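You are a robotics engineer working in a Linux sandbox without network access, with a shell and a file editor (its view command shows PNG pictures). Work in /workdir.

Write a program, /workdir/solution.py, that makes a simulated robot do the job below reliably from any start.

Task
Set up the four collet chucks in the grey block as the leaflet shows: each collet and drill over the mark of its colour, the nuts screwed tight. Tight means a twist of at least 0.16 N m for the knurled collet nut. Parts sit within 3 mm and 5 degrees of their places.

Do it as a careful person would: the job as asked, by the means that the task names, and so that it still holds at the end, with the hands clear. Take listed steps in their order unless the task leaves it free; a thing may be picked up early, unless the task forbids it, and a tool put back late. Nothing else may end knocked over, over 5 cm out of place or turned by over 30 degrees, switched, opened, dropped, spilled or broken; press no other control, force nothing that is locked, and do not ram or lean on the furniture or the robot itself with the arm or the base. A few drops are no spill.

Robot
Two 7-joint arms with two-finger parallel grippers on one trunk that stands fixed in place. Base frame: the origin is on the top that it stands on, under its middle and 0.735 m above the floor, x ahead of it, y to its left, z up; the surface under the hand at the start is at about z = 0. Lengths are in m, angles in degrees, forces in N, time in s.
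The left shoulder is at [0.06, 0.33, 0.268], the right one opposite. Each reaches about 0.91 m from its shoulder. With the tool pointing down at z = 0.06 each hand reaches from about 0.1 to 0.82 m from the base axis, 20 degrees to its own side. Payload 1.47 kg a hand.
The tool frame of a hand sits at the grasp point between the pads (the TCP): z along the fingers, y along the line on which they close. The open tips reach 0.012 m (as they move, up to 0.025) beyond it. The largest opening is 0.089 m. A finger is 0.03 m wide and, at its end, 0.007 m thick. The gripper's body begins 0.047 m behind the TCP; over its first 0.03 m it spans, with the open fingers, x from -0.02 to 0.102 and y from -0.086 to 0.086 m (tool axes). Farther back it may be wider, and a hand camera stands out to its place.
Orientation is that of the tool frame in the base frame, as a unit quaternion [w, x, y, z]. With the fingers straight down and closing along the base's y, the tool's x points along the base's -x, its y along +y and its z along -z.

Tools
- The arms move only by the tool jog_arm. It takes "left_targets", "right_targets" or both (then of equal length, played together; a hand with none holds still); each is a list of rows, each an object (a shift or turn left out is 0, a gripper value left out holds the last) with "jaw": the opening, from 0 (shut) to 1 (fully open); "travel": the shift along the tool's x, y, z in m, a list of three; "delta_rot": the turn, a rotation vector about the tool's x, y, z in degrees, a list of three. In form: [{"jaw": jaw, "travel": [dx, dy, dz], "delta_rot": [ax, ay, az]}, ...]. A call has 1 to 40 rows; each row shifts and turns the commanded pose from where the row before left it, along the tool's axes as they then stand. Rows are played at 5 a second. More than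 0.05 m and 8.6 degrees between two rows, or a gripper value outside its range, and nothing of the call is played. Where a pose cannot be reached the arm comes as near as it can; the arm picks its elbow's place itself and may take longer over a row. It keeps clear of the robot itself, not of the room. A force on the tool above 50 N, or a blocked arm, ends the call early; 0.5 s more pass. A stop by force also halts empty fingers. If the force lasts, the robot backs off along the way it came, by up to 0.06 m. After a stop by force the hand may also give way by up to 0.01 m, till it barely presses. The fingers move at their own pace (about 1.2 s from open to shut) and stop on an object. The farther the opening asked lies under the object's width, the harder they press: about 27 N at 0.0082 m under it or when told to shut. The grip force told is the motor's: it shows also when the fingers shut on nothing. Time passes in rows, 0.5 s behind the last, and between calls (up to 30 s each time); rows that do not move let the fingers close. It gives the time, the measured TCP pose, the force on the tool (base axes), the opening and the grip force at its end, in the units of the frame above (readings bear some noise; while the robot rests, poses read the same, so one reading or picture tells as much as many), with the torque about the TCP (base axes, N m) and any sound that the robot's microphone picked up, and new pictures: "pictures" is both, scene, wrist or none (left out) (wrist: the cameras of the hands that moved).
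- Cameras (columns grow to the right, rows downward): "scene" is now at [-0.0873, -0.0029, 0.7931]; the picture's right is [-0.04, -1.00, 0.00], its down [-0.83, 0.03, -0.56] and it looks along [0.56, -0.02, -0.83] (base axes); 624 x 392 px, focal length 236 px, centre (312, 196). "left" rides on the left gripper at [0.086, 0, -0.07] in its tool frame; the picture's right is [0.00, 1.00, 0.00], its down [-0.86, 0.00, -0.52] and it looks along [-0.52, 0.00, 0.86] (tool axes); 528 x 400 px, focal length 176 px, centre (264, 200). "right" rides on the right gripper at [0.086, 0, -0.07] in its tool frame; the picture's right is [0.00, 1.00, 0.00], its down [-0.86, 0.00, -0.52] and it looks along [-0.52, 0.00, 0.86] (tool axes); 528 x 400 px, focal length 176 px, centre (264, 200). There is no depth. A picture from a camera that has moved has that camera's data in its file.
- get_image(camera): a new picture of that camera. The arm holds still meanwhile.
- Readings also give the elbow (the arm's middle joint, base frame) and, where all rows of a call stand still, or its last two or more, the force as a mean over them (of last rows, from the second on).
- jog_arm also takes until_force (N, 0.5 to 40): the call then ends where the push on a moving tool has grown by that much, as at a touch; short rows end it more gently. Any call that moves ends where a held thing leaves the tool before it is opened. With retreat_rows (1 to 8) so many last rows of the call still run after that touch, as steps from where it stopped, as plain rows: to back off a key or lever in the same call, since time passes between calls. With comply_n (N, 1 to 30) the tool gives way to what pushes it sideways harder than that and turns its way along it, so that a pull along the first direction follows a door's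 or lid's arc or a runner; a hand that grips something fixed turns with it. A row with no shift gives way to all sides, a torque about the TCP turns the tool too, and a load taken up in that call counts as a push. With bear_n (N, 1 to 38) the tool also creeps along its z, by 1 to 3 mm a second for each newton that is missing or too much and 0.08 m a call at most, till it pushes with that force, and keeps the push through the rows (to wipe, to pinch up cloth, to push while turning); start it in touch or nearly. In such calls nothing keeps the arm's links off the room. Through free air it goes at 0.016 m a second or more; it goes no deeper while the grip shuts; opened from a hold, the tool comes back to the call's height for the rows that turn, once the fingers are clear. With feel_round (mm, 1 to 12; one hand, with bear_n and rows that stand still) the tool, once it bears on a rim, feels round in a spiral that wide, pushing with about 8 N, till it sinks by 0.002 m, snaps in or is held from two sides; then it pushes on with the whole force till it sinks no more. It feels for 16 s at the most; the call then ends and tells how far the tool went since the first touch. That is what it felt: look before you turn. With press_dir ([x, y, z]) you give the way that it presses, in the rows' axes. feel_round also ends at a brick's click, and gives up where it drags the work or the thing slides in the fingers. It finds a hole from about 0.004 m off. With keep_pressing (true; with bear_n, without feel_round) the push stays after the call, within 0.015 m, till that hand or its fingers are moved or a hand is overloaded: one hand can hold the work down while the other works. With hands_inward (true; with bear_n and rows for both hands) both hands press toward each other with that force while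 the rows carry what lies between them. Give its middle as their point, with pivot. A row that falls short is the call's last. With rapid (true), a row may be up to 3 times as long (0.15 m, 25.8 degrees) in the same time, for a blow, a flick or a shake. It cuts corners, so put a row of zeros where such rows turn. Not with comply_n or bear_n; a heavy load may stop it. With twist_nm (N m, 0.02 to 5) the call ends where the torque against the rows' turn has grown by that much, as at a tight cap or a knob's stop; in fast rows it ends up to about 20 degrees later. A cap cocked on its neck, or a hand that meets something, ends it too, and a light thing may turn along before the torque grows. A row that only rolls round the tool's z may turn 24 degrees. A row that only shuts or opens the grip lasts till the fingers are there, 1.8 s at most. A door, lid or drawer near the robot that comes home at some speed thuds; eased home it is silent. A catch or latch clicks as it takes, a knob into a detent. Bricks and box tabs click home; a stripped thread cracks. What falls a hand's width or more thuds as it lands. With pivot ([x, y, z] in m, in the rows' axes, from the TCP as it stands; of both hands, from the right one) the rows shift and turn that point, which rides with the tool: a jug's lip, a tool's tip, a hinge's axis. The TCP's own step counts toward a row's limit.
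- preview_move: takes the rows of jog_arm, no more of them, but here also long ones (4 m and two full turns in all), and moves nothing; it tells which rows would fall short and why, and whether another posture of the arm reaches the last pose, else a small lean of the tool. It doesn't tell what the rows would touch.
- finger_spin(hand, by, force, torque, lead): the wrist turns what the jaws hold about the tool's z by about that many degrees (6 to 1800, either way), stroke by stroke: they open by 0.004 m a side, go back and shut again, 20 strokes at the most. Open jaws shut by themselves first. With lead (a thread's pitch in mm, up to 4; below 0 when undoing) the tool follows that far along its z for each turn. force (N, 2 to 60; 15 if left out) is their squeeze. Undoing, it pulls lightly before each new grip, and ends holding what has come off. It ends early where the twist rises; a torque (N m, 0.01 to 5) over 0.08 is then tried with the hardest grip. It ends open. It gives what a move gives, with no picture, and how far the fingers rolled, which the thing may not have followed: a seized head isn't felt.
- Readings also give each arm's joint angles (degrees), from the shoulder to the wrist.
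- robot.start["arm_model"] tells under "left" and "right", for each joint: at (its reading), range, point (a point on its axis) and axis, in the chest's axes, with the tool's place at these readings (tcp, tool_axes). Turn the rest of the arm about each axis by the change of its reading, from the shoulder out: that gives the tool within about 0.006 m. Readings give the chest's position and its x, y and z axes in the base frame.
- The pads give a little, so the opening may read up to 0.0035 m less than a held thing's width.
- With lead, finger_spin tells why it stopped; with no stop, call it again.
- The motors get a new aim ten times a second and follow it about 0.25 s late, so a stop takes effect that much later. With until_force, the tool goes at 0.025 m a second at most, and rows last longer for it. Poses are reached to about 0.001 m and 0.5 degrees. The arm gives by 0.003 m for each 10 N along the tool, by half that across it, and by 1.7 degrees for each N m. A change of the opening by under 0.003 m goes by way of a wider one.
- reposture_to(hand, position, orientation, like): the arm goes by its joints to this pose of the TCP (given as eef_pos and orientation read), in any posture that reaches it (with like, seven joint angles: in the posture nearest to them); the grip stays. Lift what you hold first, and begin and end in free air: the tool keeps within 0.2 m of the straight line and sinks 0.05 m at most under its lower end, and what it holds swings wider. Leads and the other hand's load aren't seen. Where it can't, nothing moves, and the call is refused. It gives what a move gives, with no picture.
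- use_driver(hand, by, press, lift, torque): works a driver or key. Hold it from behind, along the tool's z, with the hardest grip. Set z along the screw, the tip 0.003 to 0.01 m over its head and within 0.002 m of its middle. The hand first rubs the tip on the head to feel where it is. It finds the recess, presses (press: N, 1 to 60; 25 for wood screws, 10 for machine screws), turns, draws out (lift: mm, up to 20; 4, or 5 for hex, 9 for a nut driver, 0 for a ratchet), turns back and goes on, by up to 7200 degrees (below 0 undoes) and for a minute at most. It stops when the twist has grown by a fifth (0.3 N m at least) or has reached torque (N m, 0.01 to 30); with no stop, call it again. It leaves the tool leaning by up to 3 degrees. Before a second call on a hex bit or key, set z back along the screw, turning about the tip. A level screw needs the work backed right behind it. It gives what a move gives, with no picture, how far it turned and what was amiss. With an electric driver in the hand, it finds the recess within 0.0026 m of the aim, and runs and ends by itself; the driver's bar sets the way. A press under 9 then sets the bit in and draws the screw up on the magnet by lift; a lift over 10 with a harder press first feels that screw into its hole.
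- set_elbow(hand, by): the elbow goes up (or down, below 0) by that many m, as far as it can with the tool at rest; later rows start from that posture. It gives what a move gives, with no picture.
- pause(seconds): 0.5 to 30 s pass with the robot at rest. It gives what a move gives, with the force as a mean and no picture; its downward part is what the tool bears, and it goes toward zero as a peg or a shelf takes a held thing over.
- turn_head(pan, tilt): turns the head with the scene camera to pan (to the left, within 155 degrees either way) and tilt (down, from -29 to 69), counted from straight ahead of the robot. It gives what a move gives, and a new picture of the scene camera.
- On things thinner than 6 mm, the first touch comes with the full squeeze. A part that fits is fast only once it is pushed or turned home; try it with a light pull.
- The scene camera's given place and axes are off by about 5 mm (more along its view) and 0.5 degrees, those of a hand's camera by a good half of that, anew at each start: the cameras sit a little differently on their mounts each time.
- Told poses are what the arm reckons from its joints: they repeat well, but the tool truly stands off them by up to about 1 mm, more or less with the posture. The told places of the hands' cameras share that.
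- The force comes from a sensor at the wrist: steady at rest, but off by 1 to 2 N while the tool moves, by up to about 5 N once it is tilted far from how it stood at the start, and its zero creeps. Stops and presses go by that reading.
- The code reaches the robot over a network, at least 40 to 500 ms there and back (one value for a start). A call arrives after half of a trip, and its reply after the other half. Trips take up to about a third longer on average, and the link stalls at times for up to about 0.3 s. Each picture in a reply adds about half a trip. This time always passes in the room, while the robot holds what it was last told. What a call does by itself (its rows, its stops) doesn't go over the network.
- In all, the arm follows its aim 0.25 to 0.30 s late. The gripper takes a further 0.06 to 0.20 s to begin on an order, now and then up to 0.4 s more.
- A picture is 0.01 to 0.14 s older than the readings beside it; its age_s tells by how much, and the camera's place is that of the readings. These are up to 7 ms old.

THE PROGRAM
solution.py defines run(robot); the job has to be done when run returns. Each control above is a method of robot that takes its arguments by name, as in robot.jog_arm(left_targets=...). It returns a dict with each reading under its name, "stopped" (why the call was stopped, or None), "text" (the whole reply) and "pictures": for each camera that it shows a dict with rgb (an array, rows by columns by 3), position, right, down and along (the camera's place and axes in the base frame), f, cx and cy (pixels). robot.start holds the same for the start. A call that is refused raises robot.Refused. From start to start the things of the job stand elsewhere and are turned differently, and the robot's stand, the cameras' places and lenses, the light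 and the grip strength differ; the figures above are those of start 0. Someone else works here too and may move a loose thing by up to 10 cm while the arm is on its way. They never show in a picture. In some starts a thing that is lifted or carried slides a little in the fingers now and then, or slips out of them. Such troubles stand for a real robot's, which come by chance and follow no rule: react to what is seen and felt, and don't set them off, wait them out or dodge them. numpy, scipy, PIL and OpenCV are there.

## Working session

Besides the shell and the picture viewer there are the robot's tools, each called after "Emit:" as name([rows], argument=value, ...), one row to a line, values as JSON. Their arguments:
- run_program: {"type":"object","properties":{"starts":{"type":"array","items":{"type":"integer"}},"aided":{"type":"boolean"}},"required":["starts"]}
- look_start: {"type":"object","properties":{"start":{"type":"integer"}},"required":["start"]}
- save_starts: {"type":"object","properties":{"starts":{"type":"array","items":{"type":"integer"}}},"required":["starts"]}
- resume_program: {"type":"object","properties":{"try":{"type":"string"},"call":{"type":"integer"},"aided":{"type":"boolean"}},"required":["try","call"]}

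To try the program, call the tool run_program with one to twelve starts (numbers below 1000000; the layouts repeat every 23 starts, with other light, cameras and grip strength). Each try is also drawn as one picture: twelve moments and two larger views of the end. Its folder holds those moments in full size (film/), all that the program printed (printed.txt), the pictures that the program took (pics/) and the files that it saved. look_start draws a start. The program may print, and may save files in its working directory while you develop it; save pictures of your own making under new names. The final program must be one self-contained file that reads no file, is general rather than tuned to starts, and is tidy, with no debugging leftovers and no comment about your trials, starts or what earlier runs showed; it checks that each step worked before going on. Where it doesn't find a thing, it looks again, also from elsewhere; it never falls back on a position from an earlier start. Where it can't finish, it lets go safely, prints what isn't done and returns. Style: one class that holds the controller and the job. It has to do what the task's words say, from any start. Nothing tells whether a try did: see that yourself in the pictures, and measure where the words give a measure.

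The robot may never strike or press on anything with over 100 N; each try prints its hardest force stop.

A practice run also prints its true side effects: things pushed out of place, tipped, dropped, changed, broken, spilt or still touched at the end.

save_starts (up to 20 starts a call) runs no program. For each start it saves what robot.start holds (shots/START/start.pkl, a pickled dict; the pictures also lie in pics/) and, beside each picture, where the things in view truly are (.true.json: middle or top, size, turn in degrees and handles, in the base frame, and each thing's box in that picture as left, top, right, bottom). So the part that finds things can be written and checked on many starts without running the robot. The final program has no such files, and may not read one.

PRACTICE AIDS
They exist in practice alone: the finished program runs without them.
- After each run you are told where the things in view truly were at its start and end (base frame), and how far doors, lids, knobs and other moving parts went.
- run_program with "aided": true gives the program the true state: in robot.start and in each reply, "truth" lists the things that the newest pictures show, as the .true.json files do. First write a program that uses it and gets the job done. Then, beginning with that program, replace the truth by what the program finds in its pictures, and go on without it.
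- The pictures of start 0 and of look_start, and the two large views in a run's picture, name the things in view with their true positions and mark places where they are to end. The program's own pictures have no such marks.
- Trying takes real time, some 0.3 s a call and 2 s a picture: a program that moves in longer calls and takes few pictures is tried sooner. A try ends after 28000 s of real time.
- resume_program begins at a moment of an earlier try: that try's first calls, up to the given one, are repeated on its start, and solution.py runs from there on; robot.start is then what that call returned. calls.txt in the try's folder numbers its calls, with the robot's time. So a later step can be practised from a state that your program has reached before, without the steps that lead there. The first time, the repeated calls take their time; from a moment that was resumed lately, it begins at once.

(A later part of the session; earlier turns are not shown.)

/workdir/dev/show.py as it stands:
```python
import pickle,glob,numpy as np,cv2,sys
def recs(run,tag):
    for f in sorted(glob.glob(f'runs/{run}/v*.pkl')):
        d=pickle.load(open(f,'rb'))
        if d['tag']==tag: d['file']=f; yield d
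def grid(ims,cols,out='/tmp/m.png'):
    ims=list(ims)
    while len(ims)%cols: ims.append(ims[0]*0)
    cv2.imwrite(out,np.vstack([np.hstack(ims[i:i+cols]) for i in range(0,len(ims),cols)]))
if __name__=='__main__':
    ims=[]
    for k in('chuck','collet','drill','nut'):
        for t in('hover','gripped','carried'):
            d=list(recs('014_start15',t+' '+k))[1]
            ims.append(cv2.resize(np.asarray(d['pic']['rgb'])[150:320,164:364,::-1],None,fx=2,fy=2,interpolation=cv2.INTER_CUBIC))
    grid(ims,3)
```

```bash
cd /workdir; cat src/10_motion.py
```

```text
    # ------------------------------------------------------------------ arms

    def measured(self, hand):
        """The TCP's position and the tool's axes as the arm tells them."""
        w, x, y, z = self.state[hand + "_orientation"]
        return np.array(self.state[hand + "_eef_pos"]), Rotation.from_quat([x, y, z, w]).as_matrix()

    def measured_pose(self, hand):
        """The hand pose, its yaw counted as far round as the wrist is wound."""
        position, axes = self.measured(hand)
        tip = position + axes @ TIP
        yaw = np.degrees(np.arctan2(-axes[0, 1], axes[1, 1]))
        wound = self.easy_yaw(hand, tip) + SIDE[hand] * self.state[hand + "_joint angles"][6]
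        return np.array([*tip, wound + wrapped(yaw - wound), np.degrees(np.arctan2(axes[2, 0], -axes[2, 2]))])

    def gap(self, hand):
        return self.state[hand + "_finger_gap"]

    def force(self, hand):
        return np.array(self.state[hand + "_contact_force"])

    def shoulder(self, hand):
        return np.array([0.06, 0.33 * SIDE[hand], 0.268])

    def easy_yaw(self, hand, place):
        """The yaw at which the last wrist joint stands in the middle of its range."""
        dx, dy = np.asarray(place)[:2] - self.shoulder(hand)[:2]
        return 180.0 + np.degrees(np.arctan2(dy, dx))

    def posture(self, hand, pose):
        """For a pose, elbow up: the arm's heading, its upper arm's pitch, its stretch and the bend of its wrist."""
        along = tool_axes(*pose[3:])[:, 2]
        reach = forearm = pose[:3] - 0.2715 * along - self.shoulder(hand)
        for _ in range(3):
            wrist = reach - 0.076 * unit(forearm - (forearm @ along) * along)
            stretch, heading = np.linalg.norm(wrist), np.arctan2(wrist[1], wrist[0])
            spread = (UPPER_ARM ** 2 + stretch ** 2 - FOREARM ** 2) / (2 * UPPER_ARM * stretch)
            rise = np.arcsin(wrist[2] / stretch) + np.arccos(np.clip(spread, -1, 1))
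            drop = np.arctan2(wrist[2] - UPPER_ARM * np.sin(rise), np.hypot(*wrist[:2]) - UPPER_ARM * np.cos(rise)) - 0.222
            forearm = np.array([np.cos(heading) * np.cos(drop), np.sin(heading) * np.cos(drop), np.sin(drop)])
        return np.degrees(heading), 79.8 - np.degrees(rise), stretch, np.degrees(np.arccos(forearm @ along))

    def reaches(self, hand, pose):
        """Whether the arm takes a pose with ease, and without its elbow going back behind the robot."""
        _, pitch, stretch, bend = self.posture(hand, pose)
        return stretch < 0.63 and pitch > -39 and bend > 22 and abs(pose[3] - self.easy_yaw(hand, pose)) < 145

    def straighten(self, hand, pose=None):
        """Goes by the joints to a pose in free air, with the elbow straight above the line to the hand."""
        pose = self.pose[hand] if pose is None else np.asarray(pose, float)
        heading, pitch, _, bend = self.posture(hand, pose)
        axes, side = tool_axes(*pose[3:]), SIDE[hand]
        like = [-side * heading, pitch, 0.0, 180 - pitch - bend, 0.0, bend, side * (pose[3] - 180 - heading)]
        self.state = self.robot.reposture_to(hand=hand, position=(pose[:3] - axes @ TIP).tolist(), like=np.round(like, 1).tolist(),
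                                             orientation=np.roll(Rotation.from_matrix(axes).as_quat(), 1).tolist())
        self.pose[hand], self.aim[hand] = pose, (pose[:3] - axes @ TIP, axes)
        if self.state["stopped"]:
            self.pose[hand], self.aim[hand] = self.measured_pose(hand), self.measured(hand)
            raise Trouble(self.state["stopped"])

    def jog(self, hand, rows, **options):
        """Plays rows; returns why they were stopped, if they were."""
        for first in range(0, len(rows), 40):
            self.state = self.robot.jog_arm(**{hand + "_targets": rows[first:first + 40]}, **options)
            if self.state["stopped"]:
                break
        return self.state["stopped"]

    def rows_through(self, hand, poses, step, turn):
        """Rows that lead through the poses, the hand poses on the way, and the aim that they leave."""
        position, axes = self.aim[hand]
        rows, track = [], [self.pose[hand]]
        for goal in poses:
            start, change = track[-1], np.asarray(goal, float) - track[-1]
            swing = np.hypot(*change[3:])
            count = int(np.ceil(max(np.linalg.norm(change[:3]) / step, swing / turn, 1) - 1e-6))
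            for pose in start + change * np.linspace(0, 1, count + 1)[1:, None]:
                goal_axes = tool_axes(*pose[3:])
                while True:
                    shift = axes.T @ (pose[:3] - goal_axes @ TIP - position)
                    rotation = Rotation.from_matrix(axes.T @ goal_axes).as_rotvec(degrees=True)
                    pieces = int(max(np.linalg.norm(shift) / 0.049, np.linalg.norm(rotation) / 8.45)) + 1
                    # The robot rounds the rows, so the aim is carried on from the rounded values.
                    shift, rotation = np.round(shift / pieces, 4), np.round(rotation / pieces, 1)
                    rows.append({"travel": shift.tolist(), "delta_rot": rotation.tolist()})
                    position, axes = position + axes @ shift, axes @ Rotation.from_rotvec(rotation, degrees=True).as_matrix()
                    if pieces == 1:
                        break
                track.append(pose)
        return rows, np.array(track), (position, axes)

    def move(self, hand, *poses, step=0.04, turn=8.0, gap=None, **options):
        """Moves through the poses in straight lines; returns whether a stop that was asked for ended it."""
        rows, track, aim = self.rows_through(hand, poses, step, turn)
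        if gap is not None:
            rows[0]["jaw"] = min(1.0, gap / FULL_GAP)
        stopped = self.jog(hand, rows, **options)
        reached, pose = self.measured_pose(hand), track[-1]
        if stopped:
            fine = ndimage.zoom(track, (20, 1), order=1)
            pose = fine[np.argmin(np.linalg.norm((fine - reached) * [1, 1, 1, 0.002, 0.002], axis=1))]
            aim = pose[:3] - tool_axes(*pose[3:]) @ TIP, tool_axes(*pose[3:])
        short = np.linalg.norm(reached[:3] - pose[:3]) > 0.006 or np.abs(reached[3:] - pose[3:]).max() > 4
        if short or "bear_n" in options or "the measured one" in (stopped or ""):
            pose, aim = reached, self.measured(hand)
        self.pose[hand], self.aim[hand] = pose, aim
        if stopped and (not options or "blocked" in stopped or "left the tool" in stopped):
            raise Trouble(stopped)
        if short and not options:
            raise Trouble("the %s hand fell short of its aim" % hand)
        return bool(stopped)

    def set_gap(self, hand, gap):
        """Opens or shuts the fingers and returns the opening that they came to."""
        self.jog(hand, [{"jaw": min(1.0, gap / FULL_GAP)}])
        return self.gap(hand)

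    def lower(self, hand, z, force, step=0.003):
        """Lowers the fingertips to a height or to a touch, and returns the height reached."""
        self.move(hand, at_height(self.pose[hand], z), step=step, until_force=force)
        return self.measured_pose(hand)[2]

    # ------------------------------------------------------------------ room for the hands

    @staticmethod
    def finger_boxes(gap):
        """Boxes (low and high corner, tool frame) that enclose both fingers with their links."""
        pad = gap / 2
        tip = np.interp(gap, [0.026, 0.042, 0.06, FULL_GAP], [0.0253, 0.024, 0.0212, 0.012])
        knuckle = np.interp(gap, [0.0, 0.02, 0.05, FULL_GAP], [0.054, 0.063, 0.076, 0.086])
        boxes = [[(-0.015, pad, tip - 0.037), (0.015, pad + 0.007, tip)],
                 [(-0.008, pad + 0.007, tip - 0.045), (0.008, pad + 0.014, tip - 0.008)],
                 [(-0.0135, min(pad, 0.028), -0.05), (0.0135, pad + 0.019, tip - 0.037)]]
        for share in (0.25, 0.5, 0.75, 1.0):
            y = pad + 0.019 + share * (knuckle - pad - 0.019)
            boxes.append([(-0.006, y - 0.009, -0.07), (0.006, y, tip - 0.038 - 0.029 * share)])
        boxes = np.array(boxes)
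        return np.concatenate([boxes, boxes * [1, -1, 1]])

    def hand_points(self, gap):
        """Points on the edges and undersides of the fingers, the gripper's body and the camera."""
        body = [[(-0.021, -0.053, -0.06), (0.028, 0.053, -0.047)], [(-0.03, -0.053, -0.15), (0.036, 0.053, -0.068)],
                [(-0.057, -0.018, -0.12), (-0.03, 0.018, -0.08)], [(0.07, -0.022, -0.1), (0.104, 0.022, -0.064)]]
        points = []
        for low, high in [*self.finger_boxes(gap), *np.array(body)]:
            spacing = 0.004 if np.abs(high - low)[1] < 0.03 else 0.008
            lines = [np.linspace(a, b, int(abs(b - a) / spacing) + 2) for a, b in zip(low, high)]
            grid = np.stack(np.meshgrid(*lines, indexing="ij"), -1)
            points += [grid[:, :, -1], grid[[0, 0, -1, -1], [0, -1, 0, -1]]]
        return np.concatenate([p.reshape(-1, 3) for p in points]) - TIP

    def distances(self, points, spare=()):
        """How far each point is from everything known that stands on the table."""
        def to_prism(beside, top):
            above = points[:, 2] - top
            return np.where((beside > 0) & (above > 0), np.hypot(beside, above), np.maximum(beside, above))

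        least = np.ones(len(points))
        if self.leaflet is not None:
            ahead, aside, above = ((points - self.leaflet[0]) @ self.leaflet[1]).T
            before = (ahead * LEAFLET_TOP + above * LEAFLET_DEPTH) / np.hypot(LEAFLET_TOP, LEAFLET_DEPTH)
            least = np.max([before, np.abs(aside) - LEAFLET_HALF_WIDTH, above], axis=0)
        for centre, yaw, half, top in self.boxes.values():
            local = np.abs((points[:, :2] - centre) @ about("z", yaw)[:2, :2]) - half
            least = np.minimum(least, to_prism(np.maximum(local[:, 0], local[:, 1]), top))
        low, high = points[:, :2].min(axis=0) - 0.06, points[:, :2].max(axis=0) + 0.06
        for part in self.parts:
            if not any(part is other for other in (*spare, *self.held.values())):
                for x, y, radius, top in self.columns(part):
                    if low[0] < x < high[0] and low[1] < y < high[1]:
                        least = np.minimum(least, to_prism(np.hypot(points[:, 0] - x, points[:, 1] - y) - radius, top))
        return least

    def clearance(self, points, spare=()):
        return self.distances(points, spare).min()

    @staticmethod
    def columns(part):
        """Upright cylinders (x, y, radius, top) that enclose a part."""
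        axis, columns = part["axes"][:, 2], []
        for _, profile, _ in pieces(part["kind"], part["colour"]):
            if len(profile) > 1:
                (first, last), radius, slant = profile[[0, -1], 0], profile[:, 1].max(), np.hypot(*axis[:2])
                centres = part["foot"] + np.outer(np.linspace(first, last, int((last - first) * slant / 0.006) + 2), axis)
                if slant < 0.02:
                    centres = centres[[np.argmax(centres[:, 2])]]
                columns += [(x, y, radius, z + radius * slant) for x, y, z in centres]
        return columns

    def room(self, pose, points, spare=()):
        return self.clearance(pose[:3] + points @ tool_axes(*pose[3:]).T, spare)

    def best_pose(self, hand, poses, gap, spare=(), enough=0.008):
        """Of the poses, in their order, the first with enough room, else the one with the most."""
        points = self.hand_points(gap)
        best, most = None, 0.0015
        for pose in poses:
            pose = np.asarray(pose, float)
            if self.reaches(hand, pose):
                room = self.room(pose, points, spare)
                if room >= enough:
                    return pose
                if room > most:
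                    best, most = pose, room
        return best

    def travel(self, hand, goal, gap=None):
        """Goes up, across and down to a pose, high enough for the hand and what it holds."""
        start, goal, part = self.pose[hand], np.asarray(goal, float), self.held[hand]
        points = self.hand_points(max(self.gap(hand), gap or 0))[::3]
        if part:
            points = np.concatenate([points, part["outline"]])
        distance = np.linalg.norm((goal - start)[:2])
        way = np.linspace(start, goal, int(max(distance / 0.012, np.hypot(*(goal - start)[3:]) / 10)) + 2)
        by_joints = not part and distance > 0.05
        if by_joints:
            ends = (way[[0, -1], :2] - self.shoulder(hand)[:2]) @ [1, 1j]
            arc = np.linspace(*np.abs(ends), len(way)) * np.exp(1j * np.linspace(*np.angle(ends), len(way)))
            way[:, :2] = self.shoulder(hand)[:2] + np.column_stack([arc.real, arc.imag])
        swept = np.concatenate([at_height(pose, 0)[:3] + points @ tool_axes(*pose[3:]).T for pose in way])
        height = max(start[2], goal[2])
        while self.clearance(swept + height * UP) < (0.025 if by_joints else 0.014) and height < 0.33:
            height += 0.006
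        up, over = at_height(start, height), at_height(goal, height)
        step = 0.025 if part else 0.04
        if by_joints:
            if height - start[2] > 0.001:
                self.move(hand, up)
            self.straighten(hand, over)
        else:
            self.move(hand, up, up, over, step=step)
            if abs(self.state[hand + "_joint angles"][2]) > 15 and distance > 0.05:
                self.straighten(hand)
        if height - goal[2] > 0.001 or abs((gap or self.gap(hand)) - self.gap(hand)) > 0.003:
            self.move(hand, goal, step=step, gap=gap)

    def park(self, hand):
        """Takes a hand to its own side, out of the way of the other."""
        middle = 0.0 if self.block is None else self.block[1]
        y = max(middle + 0.36, 0.33) if hand == "left" else min(middle - 0.36, -0.31)
        goal = np.array([0.46, y, 0.23, 180.0, 0.0])
        if np.abs(goal - self.pose[hand]).max() > 0.02:
            self.travel(hand, goal, gap=None if self.held[hand] else 0.03)

    def unwind(self):
        """Brings both arms to their own sides, and turns the wrists back from the ends of their range."""
        for hand in SIDE:
            wound = self.pose[hand][3] - self.easy_yaw(hand, self.pose[hand])
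            self.straighten(hand, [0.46, 0.31 * SIDE[hand], 0.25, 180 + np.clip(wound, -150, 150), 0])
            self.move(hand, [0.46, 0.31 * SIDE[hand], 0.23, 180, 0])
```

```bash
cd /workdir; cat src/20_vision.py
```

```text
    # ------------------------------------------------------------------ pictures

    def look(self, hand):
        """A new picture of a hand camera."""
        return self.view_of(hand, self.robot.get_image(camera=hand)["pictures"][hand])

    def view_of(self, hand, picture):
        """A picture with its colours balanced on the gripper's white body, and what the gripper hides."""
        rgb = np.asarray(picture["rgb"], np.float32)
        rows, columns = rgb.shape[:2]
        white = np.median(rgb[-35:, columns // 3:2 * columns // 3].reshape(-1, 3), axis=0)
        view = {"hand": hand, "rgb": rgb * (white.mean() / white), "tool": self.measured(hand),
                "position": np.array(picture["position"], float),
                "axes": np.array([picture["right"], picture["down"], picture["along"]], float).T,
                "f": picture["f"], "centre": np.array([picture["cx"], picture["cy"]]) - 0.5}
        position, axes = view["tool"]
        hidden = np.zeros((rows, columns), np.uint8)
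        for box in self.finger_boxes(self.gap(hand)):
            corners = np.array(list(itertools.product(*box.T)))
            self.fill(hidden, self.project(view, position + corners @ axes.T))
        hidden[int(self.project(view, position + axes @ [0.027, 0, -0.047])[1]):] = 1
        hidden[[0, -1]] = hidden[:, [0, -1]] = 1
        view["free"] = 1.0 - cv2.dilate(hidden, np.ones((5, 5), np.uint8)).astype(np.float32)
        return view

    @staticmethod
    def fill(mask, pixels):
        cv2.fillConvexPoly(mask, cv2.convexHull(np.clip(pixels, -3000, 3000).round().astype(np.int32)), 1)

    def camera(self, view, mount=None):
        """The camera's true place and axes, given how it sits on its mount."""
        mount = self.mount[view["hand"]] if mount is None else mount
        return view["position"] + view["axes"] @ mount[:3], view["axes"] @ cv2.Rodrigues(mount[3:])[0]

    def project(self, view, points, mount=None):
        origin, axes = self.camera(view, mount)
        local = (points - origin) @ axes
        return view["centre"] + view["f"] * local[..., :2] / np.maximum(local[..., 2:], 0.005)

    def on_level(self, view, pixels, z):
        """Where the rays through the pixels meet a level plane."""
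        origin, axes = self.camera(view)
        flat = (np.asarray(pixels, float) - view["centre"]) / view["f"]
        rays = flat @ axes[:, :2].T + axes[:, 2]
        return origin + rays * (z - origin[2]) / np.minimum(rays[..., 2:], -1e-3)

    @staticmethod
    def sample(image, pixels):
        return ndimage.map_coordinates(image, [pixels[..., 1], pixels[..., 0]], order=1)

    def plan_view(self, view, image, xs, ys, z):
        """An image of the view laid on a level plane, with x along its rows and y along its columns."""
        x, y = np.meshgrid(xs, ys, indexing="ij")
        pixels = self.project(view, np.stack([x, y, np.full_like(x, z)], -1)).astype(np.float32)
        return cv2.remap(image.astype(np.float32), pixels[..., 0], pixels[..., 1], cv2.INTER_LINEAR)

    @staticmethod
    def channel(view, name):
        if name not in view:
            view[name] = view["rgb"] @ np.float32(CONTRAST[name.split()[-1]]) * (-1 if name.startswith("not") else 1)
        return view[name]

    def painted(self, view, colour):
        """Which pixels show one of the four marking colours."""
        hue, saturation, value = cv2.split(cv2.cvtColor(view["rgb"] / 255, cv2.COLOR_RGB2HSV))
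        spread, least = {"red": (13, 0.42), "yellow": (9, 0.55), "green": (30, 0.3), "blue": (16, 0.42)}[colour]
        return (np.abs(wrapped(hue - HUE[colour])) < spread) & (saturation > least) & (value > 0.14) & (view["free"] > 0)

    def outline(self, view, shape, origin, axes, mount=None):
        """Points (in the thing's frame) along the outlines of its pieces, with their normals in the picture and channels."""
        eye = (self.camera(view)[0] - origin) @ axes
        at, normals, channels = [], [], []
        for channel, profile, corners in shape:
            if len(profile) == 1 and (eye[2] - profile[0, 0]) * (1 if profile[0, 0] else -1) < 0.2 * np.linalg.norm(eye):
                continue
            pixels = self.project(view, origin + corners @ axes.T, mount)
            loop = cv2.convexHull(pixels.astype(np.float32), returnPoints=False)[:, 0]
            loop = np.append(loop, loop[0])
            sides = np.diff(pixels[loop], axis=0)
            way = np.append(0, np.cumsum(np.linalg.norm(sides, axis=1)))
            stops = np.linspace(0, way[-1], int(np.clip(way[-1] / 2, 12, 120)) + 1)[1:] - 0.01
            points = np.column_stack([np.interp(stops, way, line) for line in corners[loop].T])
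            rays = points[:, None] + unit(eye - points)[:, None] * SIGHT_LINE[:, None]
            seen = np.ones(len(points), bool)
            for _, other, extent in shape:
                if len(other) > 1 and other is not profile:
                    radius = np.interp(rays[..., 2], *other.T, left=0, right=0) - 0.0002
                    seen &= ~((np.hypot(rays[..., 0], rays[..., 1]) < radius) & (np.abs(rays[..., 1]) < extent[:, 1].max())).any(axis=1)
            at.append(points[seen])
            normals.append(unit(sides[np.searchsorted(way, stops[seen]) - 1, ::-1] * [1, -1]))
            channels += [channel] * seen.sum()
        return np.concatenate(at), np.concatenate(normals), np.array(channels)

    def in_sight(self, view, points, spare, mount=None):
        """Which points are in the picture, with neither the gripper nor another known thing before them."""
        seen = self.sample(view["free"], self.project(view, points, mount)) > 0.99
        if spare is not None and seen.any():
            rays = points[seen, None] + unit(self.camera(view)[0] - points[seen])[:, None] * SIGHT_LINE[:, None]
            seen[seen] = (self.distances(rays.reshape(-1, 3), spare).reshape(rays.shape[:2]) > -0.0005).all(axis=1)
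        return seen

    def find_edges(self, view, pixels, normals, channels, reach):
        """Searches along the normals for edges; returns how far off they lie and how strong they are."""
        offsets = np.arange(-reach - 1.5, reach + 1.51, 0.25)
        probes = pixels[:, None] + normals[:, None] * offsets[:, None]
        falls = np.zeros(probes.shape[:2])
        for name in set(channels):
            chosen = channels == name
            images = np.moveaxis(view["rgb"], 2, 0) if name == "any" else [self.channel(view, name)]
            profiles = np.array([self.sample(image, probes[chosen]) for image in images])
            fall = -4 * ndimage.gaussian_filter1d(profiles, 2.4, order=1, mode="nearest")
            falls[chosen] = np.sqrt((fall ** 2).mean(axis=0)) if name == "any" else fall[0]
        before, middle, after = falls[:, 5:-7], falls[:, 6:-6], falls[:, 7:-5]
        offsets = offsets[6:-6]
        peaks = np.where((middle >= before) & (middle > after) & (middle > 0), middle, 0)
        peaks *= self.sample(view["free"], probes[:, 6:-6]) > 0.99
        best = np.arange(len(pixels)), np.argmax(np.sqrt(peaks) * np.exp(-0.5 * (offsets / reach) ** 2), axis=1)
        bend = np.minimum(before[best] - 2 * middle[best] + after[best], -1e-6)
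        return offsets[best[1]] + 0.25 * np.clip(0.5 * (before[best] - after[best]) / bend, -1, 1), peaks[best]

    def fit(self, views, shape, model, slack, reaches=(5, 3, 2), spare=None, start=None):
        """Fits the outlines of a shape to the edges in the views.

        model(values) gives the shape's origin and axes and the camera's mount; the values are expected within
        slack of zero. The result is the values, the share of the outline in sight that lies on edges, and the
        number of its points that do.
        """
        slack = np.asarray(slack, float)
        values = np.zeros(len(slack)) if start is None else np.asarray(start, float)
        for reach in reaches:
            origin, axes, mount = model(values)
            matches, sought = [], 0
            for view in views:
                at, normals, channels = self.outline(view, shape, origin, axes, mount)
                seen = self.in_sight(view, origin + at @ axes.T, spare, mount)
                pixels, normals = self.project(view, origin + at[seen] @ axes.T, mount), normals[seen]
                offsets, strength = self.find_edges(view, pixels, normals, channels[seen], reach)
                good = strength > FAINTEST_EDGE
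                matches.append((view, at[seen][good], (pixels + normals * offsets[:, None])[good], normals[good]))
                sought += seen.sum()

            def misfit(trial):
                origin, axes, mount = model(trial * slack)
                errors = [((self.project(view, origin + at @ axes.T, mount) - pixels) * normals).sum(axis=1)
                          for view, at, pixels, normals in matches]
                return np.concatenate(errors)

            def softened(trial):
                errors = misfit(trial) / (0.2 * reach)
                return np.append(trial, 0.2 * reach * np.sign(errors) * np.sqrt(np.log1p(errors ** 2)))

            values = slack * least_squares(softened, values / slack, method="lm", max_nfev=60, xtol=1e-3, ftol=1e-3).x
        count = int((np.abs(misfit(values / slack)) < 0.8).sum())
        return values, count / max(sought, 1), count

    # ------------------------------------------------------------------ the block

    def station(self, colour, block=None):
        """Where the hole with the mark of a colour is."""
        x, y, yaw = self.block if block is None else block
        return np.array([x, y]) + about("z", yaw)[:2, 1] * PITCH * (self.order.index(colour) - 1.5)

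    def marks(self):
        """The eight colour marks on the rails, as the pieces of a shape."""
        corners = np.array([(x * MARK_WIDTH / 2, y * MARK_LENGTH / 2, RAIL_TOP) for x in (-1, 1) for y in (-1, 1)])
        return [(colour, (), corners + [rail * MARK_OFFSET, (index - 1.5) * PITCH, 0])
                for index, colour in enumerate(self.order) for rail in (-1, 1)]

    def block_model(self, values):
        x, y, yaw = self.block + values[:3]
        return np.array([x, y, 0.0]), about("z", yaw), values[3:] if len(values) > 3 else None

    def spot_block(self, view):
        """Searches a view for two rows of four colour marks; returns the block's pose and its colours."""
        cell, margin = 0.002, 72
        xs, ys = np.arange(0.08, 0.76, cell), np.arange(-0.48, 0.48, cell)
        maps = np.array([cv2.GaussianBlur(self.plan_view(view, self.painted(view, colour), xs, ys, RAIL_TOP), (0, 0), 1.2)
                         for colour in COLOURS])
        rows, columns = len(xs) - 2 * margin, len(ys) - 2 * margin
        best, found = 0.25, None
        for yaw in np.arange(-90, 90, 2.0):
            axes = about("z", yaw)[:2, :2]
            votes = np.zeros((4, 4, rows, columns), np.float32)
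            for index, rail, t in itertools.product(range(4), (-1, 1), (-0.4, 0, 0.4)):
                spot = axes @ [rail * MARK_OFFSET, (index - 1.5) * PITCH + t * MARK_LENGTH]
                i, j = np.round(spot / cell).astype(int) + margin
                votes[index] += maps[:, i:i + rows, j:j + columns] / 6
            score = np.sqrt(votes.max(axis=1)).mean(axis=0) ** 2
            i, j = np.unravel_index(score.argmax(), score.shape)
            order = tuple(COLOURS[k] for k in votes[:, :, i, j].argmax(axis=1))
            if score[i, j] > best and len(set(order)) == 4 and votes[:, :, i, j].max(axis=1).min() > 0.1:
                best, found = score[i, j], (np.array([xs[i + margin], ys[j + margin], yaw]), order)
        return found

    def find_block(self):
        for x, y, z in ((0.40, 0.03, 0.23), (0.46, 0.14, 0.27), (0.40, -0.07, 0.27)):
            self.move("left", [x, y, z, 180, 0], gap=FULL_GAP)
            view = self.look("left")
            found = self.spot_block(view)
            if found:
                self.order = found[1]
                self.set_block(found[0])
                return view
        raise Trouble("the block was not found")

    def set_block(self, block):
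        self.block = np.array(block)
        self.boxes["block"] = (self.block[:2], self.block[2], np.array(BLOCK_HALF), RAIL_TOP)
        self.boxes["lugs"] = (self.block[:2], self.block[2], np.array([0.013, BLOCK_HALF[1] + 0.02]), 0.012)

    def calibrate(self, hand):
        """Finds how a camera sits on its mount, and the block's exact pose, from views all round the marks."""
        views = []
        for along, z, yaw in ((0.05, 0.15, 175), (0.0, 0.10, 105), (-0.06, 0.09, 150), (0.06, 0.09, 210), (0.0, 0.10, 255)):
            x, y = self.block[:2] + about("z", self.block[2])[:2, 1] * along
            self.travel(hand, [x, y, z + 0.03, yaw, 0], gap=FULL_GAP)
            views.append(self.look(hand))
        values, share, count = self.fit(views, self.marks(), self.block_model, [0.05, 0.05, 20] + [0.01] * 3 + [0.02] * 3,
                                        reaches=(12, 8, 5, 3, 2, 2))
        if share < 0.5:
            raise Trouble("the %s camera could not be calibrated on the block's marks" % hand)
        self.set_block(self.block + values[:3])
        self.mount[hand] = values[3:]
        self.note("calibrated", hand, self.block[:2] * 1000, self.block[2], values[3:6] * 1000, np.degrees(values[6:]), share, count)
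        return views

    def station_in(self, view, colour):
        """A hole's place as this view shows it, which takes out the arm's own error in this posture."""
        change, share, count = self.fit([view], self.marks(), self.block_model, [0.002, 0.002, 0.3], reaches=(3, 2))
        return self.station(colour, self.block + change if count > 30 else None)

    def note(self, *things):
        pass
```

```bash
cd /workdir; cat src/30_find.py; cat dev/off.py; cat /tmp/a.py
```

```text
    # ------------------------------------------------------------------ the other things

    def find_leaflet(self):
        """Finds the top edge of the leaflet's stand, which the scene camera sees as a white line."""
        picture = self.robot.get_image(camera="scene")["pictures"]["scene"]
        whiteness = np.log(np.asarray(picture["rgb"], np.float32).min(axis=2) + 10)
        axes = np.array([picture["right"], picture["down"], picture["along"]]).T
        grid = np.meshgrid(np.arange(0.04, 0.26, 0.003), np.arange(-0.15, 0.15, 0.006), np.radians(np.arange(-20, 20, 0.8)))
        x, y, yaw = (line.reshape(-1, 1) for line in grid)

        def contrast(along):
            sides = []
            for back in (0.0, 0.008):
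                points = np.stack(np.broadcast_arrays(x - back - along * np.sin(yaw), y + along * np.cos(yaw), LEAFLET_TOP), -1)
                local = (points - picture["position"]) @ axes
                sides.append(self.sample(whiteness, [picture["cx"], picture["cy"]] + picture["f"] * local[..., :2] / local[..., 2:]))
            return np.clip(sides[0] - sides[1], -0.03, 0.25).sum(axis=1)

        score = (contrast(LEAFLET_HALF_WIDTH * np.linspace(-0.98, 0.98, 23))
                 - contrast(LEAFLET_HALF_WIDTH * np.array([-1.12, -1.05, 1.05, 1.12])))
        best = score.argmax()
        if score[best] > 3.5:
            self.leaflet = np.array([x[best, 0], y[best, 0], LEAFLET_TOP]), about("z", np.degrees(yaw[best, 0]))

    def unexplained(self, view, with_block=True):
        """Which pixels show neither the gripper nor the block, the leaflet or a known part."""
        solids = [part["foot"] + corners @ part["axes"].T for part in self.parts for _, _, corners in shape_of(part)]
        origin, axes, _ = self.block_model(np.zeros(3))
        body = np.array(list(itertools.product((-1, 1), (-1, 1), (0, 1)))) * [*BLOCK_HALF, RAIL_TOP]
        solids += [origin + corners @ axes.T for corners in ([body] if with_block else [mark[2] for mark in self.marks()])]
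        if self.leaflet is not None:
            face = [(t * LEAFLET_DEPTH, side * LEAFLET_HALF_WIDTH, -t * LEAFLET_TOP) for t in (0, 0.97) for side in (-1, 1)]
            solids.append(self.leaflet[0] + np.array(face) @ self.leaflet[1].T)
        known = np.zeros(view["free"].shape, np.uint8)
        eye, looks = self.camera(view)
        for corners in solids:
            if len(corners) <= 8:
                corners = np.concatenate([np.linspace(a, b, 20) for a, b in itertools.combinations(corners, 2)])
            corners = corners[(corners - eye) @ looks[:, 2] > 0.02]
            if len(corners):
                self.fill(known, self.project(view, corners))
        return view["free"] * (1 - cv2.dilate(known, np.ones((3, 3), np.uint8)))

    def plan_grid(self, cell):
        return np.arange(0.14, 0.72, cell), self.block[1] + np.arange(-WORK_HALF_WIDTH - 0.03, WORK_HALF_WIDTH + 0.03, cell)

    def darkness(self, view):
        """How surely each pixel shows black steel rather than the table, a shadow or wood."""
        grey, grid = view["rgb"].max(axis=2), self.plan_grid(0.01)
        table = self.plan_view(view, grey, *grid, 0.0)[self.plan_view(view, self.unexplained(view), *grid, 0.0) > 0.99]
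        level = np.median(table) if table.size else np.median(grey)
        tint = grey - view["rgb"].min(axis=2)
        return np.clip((0.62 - grey / level) / 0.17, 0, 1) * np.clip((0.3 - tint / level) / 0.12, 0, 1)

    def find_holders(self, views):
        """Finds the wooden holders of the chucks and the drills; returns them as boxes."""
        cell = 0.002
        xs, ys = self.plan_grid(cell)
        wood, sights = 0.0, 0.0
        for view in views:
            hue, saturation, _ = cv2.split(cv2.cvtColor(view["rgb"] / 255, cv2.COLOR_RGB2HSV))
            weight = self.plan_view(view, self.unexplained(view), xs, ys, HOLDER_TOP) * self.nearness(view, xs, ys)
            wood += weight * self.plan_view(view, (np.abs(hue - 24) < 12) & (saturation > 0.35), xs, ys, HOLDER_TOP)
            sights += weight
        wood = ndimage.binary_opening(wood > 0.6 * sights + 0.02, iterations=2)
        labels, count = ndimage.label(ndimage.binary_dilation(wood, iterations=4))
        holders = []
        for label in range(1, count + 1):
            (i, j), size, yaw = cv2.minAreaRect(np.argwhere(wood & (labels == label)).astype(np.float32))
            half = (np.array(size) + 1) * cell / 2
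            if half.min() > 0.012 and 0.05 < half.max() < 0.11:
                holders.append((np.array([xs[0] + i * cell, ys[0] + j * cell]), yaw, half, HOLDER_TOP))
                self.boxes["drill stand" if half.min() < 0.04 else "chuck board"] = holders[-1]
        return holders

    def nearness(self, view, xs, ys):
        """A weight for the places of a plan that falls with their distance from the camera."""
        x, y, z = self.camera(view)[0]
        return (0.3 ** 2 / ((xs[:, None] - x) ** 2 + (ys - y) ** 2 + z ** 2)) ** 2

    def blobs(self, views, maps, z, radius, most):
        """The places on a level at which the views' maps agree on a blob of a radius, with the views that see each."""
        cell = 0.0015
        xs, ys = self.plan_grid(cell)
        weights = [self.plan_view(view, free, xs, ys, z) * self.nearness(view, xs, ys) for view, (_, free) in zip(views, maps)]
        total = sum(weight * self.plan_view(view, image, xs, ys, z) for weight, view, (image, _) in zip(weights, views, maps))
        plan = (total / (sum(weights) + 0.15)).astype(np.float32)
        sigma = 0.6 * radius / cell
        response = cv2.GaussianBlur(plan, (0, 0), sigma) - cv2.GaussianBlur(plan, (0, 0), 2.2 * sigma)
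        peaks = np.argwhere((response == ndimage.maximum_filter(response, int(2 * radius / cell) + 1)) & (response > 0.07))
        found = []
        for i, j in sorted(peaks, key=lambda peak: -response[tuple(peak)])[:most]:
            ranked = sorted(zip(weights, views), key=lambda pair: -pair[0][i, j])
            seeing = [view for weight, view in ranked[:3] if weight[i, j] > 0.25]
            if len(seeing) > 1:
                found.append((np.array([xs[i], ys[j], z]), seeing))
        return found

    def likeness(self, views, part):
        """A quick measure of how well a part's outline lies on edges."""
        scores = [np.zeros(1)]
        for view in views:
            at, normals, channels = self.outline(view, shape_of(part), part["foot"], part["axes"])
            offsets, strength = self.find_edges(view, self.project(view, part["foot"] + at @ part["axes"].T), normals, channels, 3)
            scores.append(np.minimum(strength, 8) * np.exp(-offsets ** 2 / 4))
        return np.concatenate(scores).mean()

    def refine(self, views, part, reaches=(5, 3, 2), aside=0.01, up=0.0002, lean=0.1):
        """A resting part fitted to the views, with the share and number of its outline's points that were found."""
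        pivot = eye_catcher(part)

        def model(values):
            turn = cv2.Rodrigues(np.radians(values[3:6]))[0]
            return pivot + values[:3] + turn @ (part["foot"] - pivot), turn @ part["axes"] @ about("z", values[6]), None

        lying = abs(part["axes"][2, 2]) < 0.95
        slack = [aside, aside, up, lean, lean, 20 if lying else 0.01, 20 if part["kind"] == "chuck" else 0.01]
        values, share, count = self.fit(views, shape_of(part), model, slack, reaches, spare=[part])
        foot, axes, _ = model(values)
        return dict(part, foot=foot, axes=axes, share=share, count=count)

    def spot(self, views, kind, colour, wanted=1, rests=None, base=0.0):
        """Searches the views for parts that are not known yet, resting at the height base; the surest come first."""
        name, profile, _ = pieces(kind, colour)[0]
        maps = [(self.darkness(view) if name == "dark" else self.painted(view, name), self.unexplained(view, base < 0.04))
                for view in views]
        found = []
        for tilt, height in rests or RESTS[kind]:
            middle = profile[[0, -1], 0].mean()
            level = base + height + middle * np.cos(np.radians(tilt))
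            headings = range(0, 360, 10) if tilt % 180 else range(0, 180, 15 if kind == "chuck" else 180)
            for centre, seeing in self.blobs(views, maps, level, max(profile[:, 1].max(), 0.004), wanted + 3):
                guesses = [{"kind": kind, "colour": colour, "axes": axes, "foot": centre - middle * axes[:, 2]}
                           for axes in (about("z", heading) @ about("x", tilt) for heading in headings)]
                guesses.sort(key=lambda guess: -self.likeness(seeing, guess))
                slack = {"up": 0.005, "lean": 10} if base else {"up": 0.001, "lean": 1} if tilt % 180 else {}
                found += [self.refine(seeing, guess, **slack) for guess in guesses[:3]]
        parts = []
        for part in sorted(found, key=lambda part: -part["share"]):
            if all(np.linalg.norm(eye_catcher(part) - eye_catcher(other)) > 0.03 for other in parts):
                parts.append(part)
        self.note("spot", kind, colour, [(round(p["share"], 2), p["count"]) for p in parts])
        return [part for part in parts if part["share"] > 0.5 and part["count"] > 30][:wanted]
"""offline helpers"""
import pickle,glob,sys,time,os
sys.path.insert(0,'/workdir/dev')
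exec(''.join(open(f).read() for f in sorted(glob.glob('/workdir/src/*.py'))))
from show import grid
np.set_printoptions(precision=2,suppress=True,linewidth=200)
CN={'six':'red','eight':'yellow','ten':'green','twelve':'blue'}
def job(d):
    J=ChuckSetter.__new__(ChuckSetter); J.state=d['state']; J.mount={h:d['mount'] for h in SIDE}; J.held={h:None for h in SIDE}; J.order=COLOURS; J.parts=[]; J.boxes={}; J.block=None; J.leaflet=None
    if d['block'] is not None: J.set_block(d['block'])
    return J
def view(J,d): J.state=d['state']; return J.view_of(d['hand'],d['pic'])
def tparts(d):
    o=[]
    for t in d['truth']:
        k=t['name'].split()[-1]
        if k in('chuck','collet','drill','nut'): o.append(dict(kind=k,colour=CN.get(t['name'].split()[0]),foot=np.array(t['centre'])-[0,0,t['size'][2]/2+0.0005*(k in('collet','nut') and t['centre'][2]<.03)],axes=about('z',t['yaw']),tilt=t['tilt'],centre=np.array(t['centre']),yaw=t['yaw']))
    return o
def tboxes(J,d):
    for t in d['truth']:
        if t['name'].split()[-1] in('board','block'): J.boxes[t['name']]=(np.array(t['centre'][:2]),t['yaw'],np.array(t['size'][:2])/2,t['foot_top_z'][1])
def recs(pat,tags=None):
    for f in sorted(glob.glob(f'/workdir/runs/{pat}/v*.pkl')):
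        d=pickle.load(open(f,'rb')); d['file']=f[14:]
        if tags is None or d['tag'] in tags: yield d
def draw(J,v,parts,half=50,scale=4,at=None):
    c=J.project(v,parts[0]['foot']+parts[0]['axes']@pieces(parts[0]['kind'],parts[0]['colour'])[0][2].mean(0) if at is None else at).round().astype(int)
    M=np.float32([[scale,0,scale*(half-c[0])],[0,scale,scale*(half-c[1])]])
    im=cv2.warpAffine(np.clip(v['rgb'][...,::-1]*1.2,0,255).astype(np.uint8),M,(2*half*scale,)*2,flags=cv2.INTER_CUBIC)
    for p in parts:
        a,n,ch=J.outline(v,pieces(p['kind'],p['colour']),p['foot'],p['axes']); px=J.project(v,p['foot']+a@p['axes'].T)
        for q in px: cv2.circle(im,tuple(((q-c+half)*scale).round().astype(int).tolist()),1,(255,0,255),-1)
    return im
exec(open('/workdir/dev/off.py').read())
for run in('012_start0','014_start7','014_start15','014_start8'):
    D=list(recs(run)); S=[d for d in D[:15]]; J=job(S[-1]); J.mount={h:[d for d in S if d['hand']==h][-1]['mount'] for h in SIDE}; J.note=lambda *a:print('   ',*a)
    class Rb:
        def get_image(s,camera): return pickle.load(open('shots/%s/start.pkl'%run.split('start')[1],'rb'))
    J.robot=Rb(); t=time.time(); J.find_leaflet(); print(run,J.leaflet[0]*1000,time.time()-t)
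    V=[view(J,d) for d in S]; T={}
    for d in S:
        for p in tparts(d): T[p['kind'],tuple(p['foot'])]=p
    t=time.time(); print([(c*1000,round(y),h*1000) for c,y,h,_ in J.find_holders(V)],time.time()-t)
    print({t['name']:(t['centre'][:2],t['yaw'],t['size']) for d in D[:40] for t in d['truth'] if t['name'].split()[-1] in('board','block')})
    for k,c,n in[('chuck',None,4),('nut',None,4)]+[(k,c,1) for k in('collet','drill') for c in COLOURS]:
        t=time.time(); J.note=lambda *a:None; P=J.spot(V,k,c,n,RESTS[k][:1]); J.parts+=P; o=[]
        for p in P:
            q=min([q for q in T.values() if q['kind']==k and q['colour']==c],key=lambda q:np.linalg.norm(q['foot']-p['foot']))
            o.append('%s%s %.2f'%(((p['foot']-q['foot'])[:2]*1000).round(1),round(wrapped(np.degrees(np.arctan2(p['axes'][1,0],p['axes'][0,0]))-q['yaw'],180),1) if k=='chuck' else '',p['share']))
        print(' ',k,c,*o,'%.1fs'%(time.time()-t))
```

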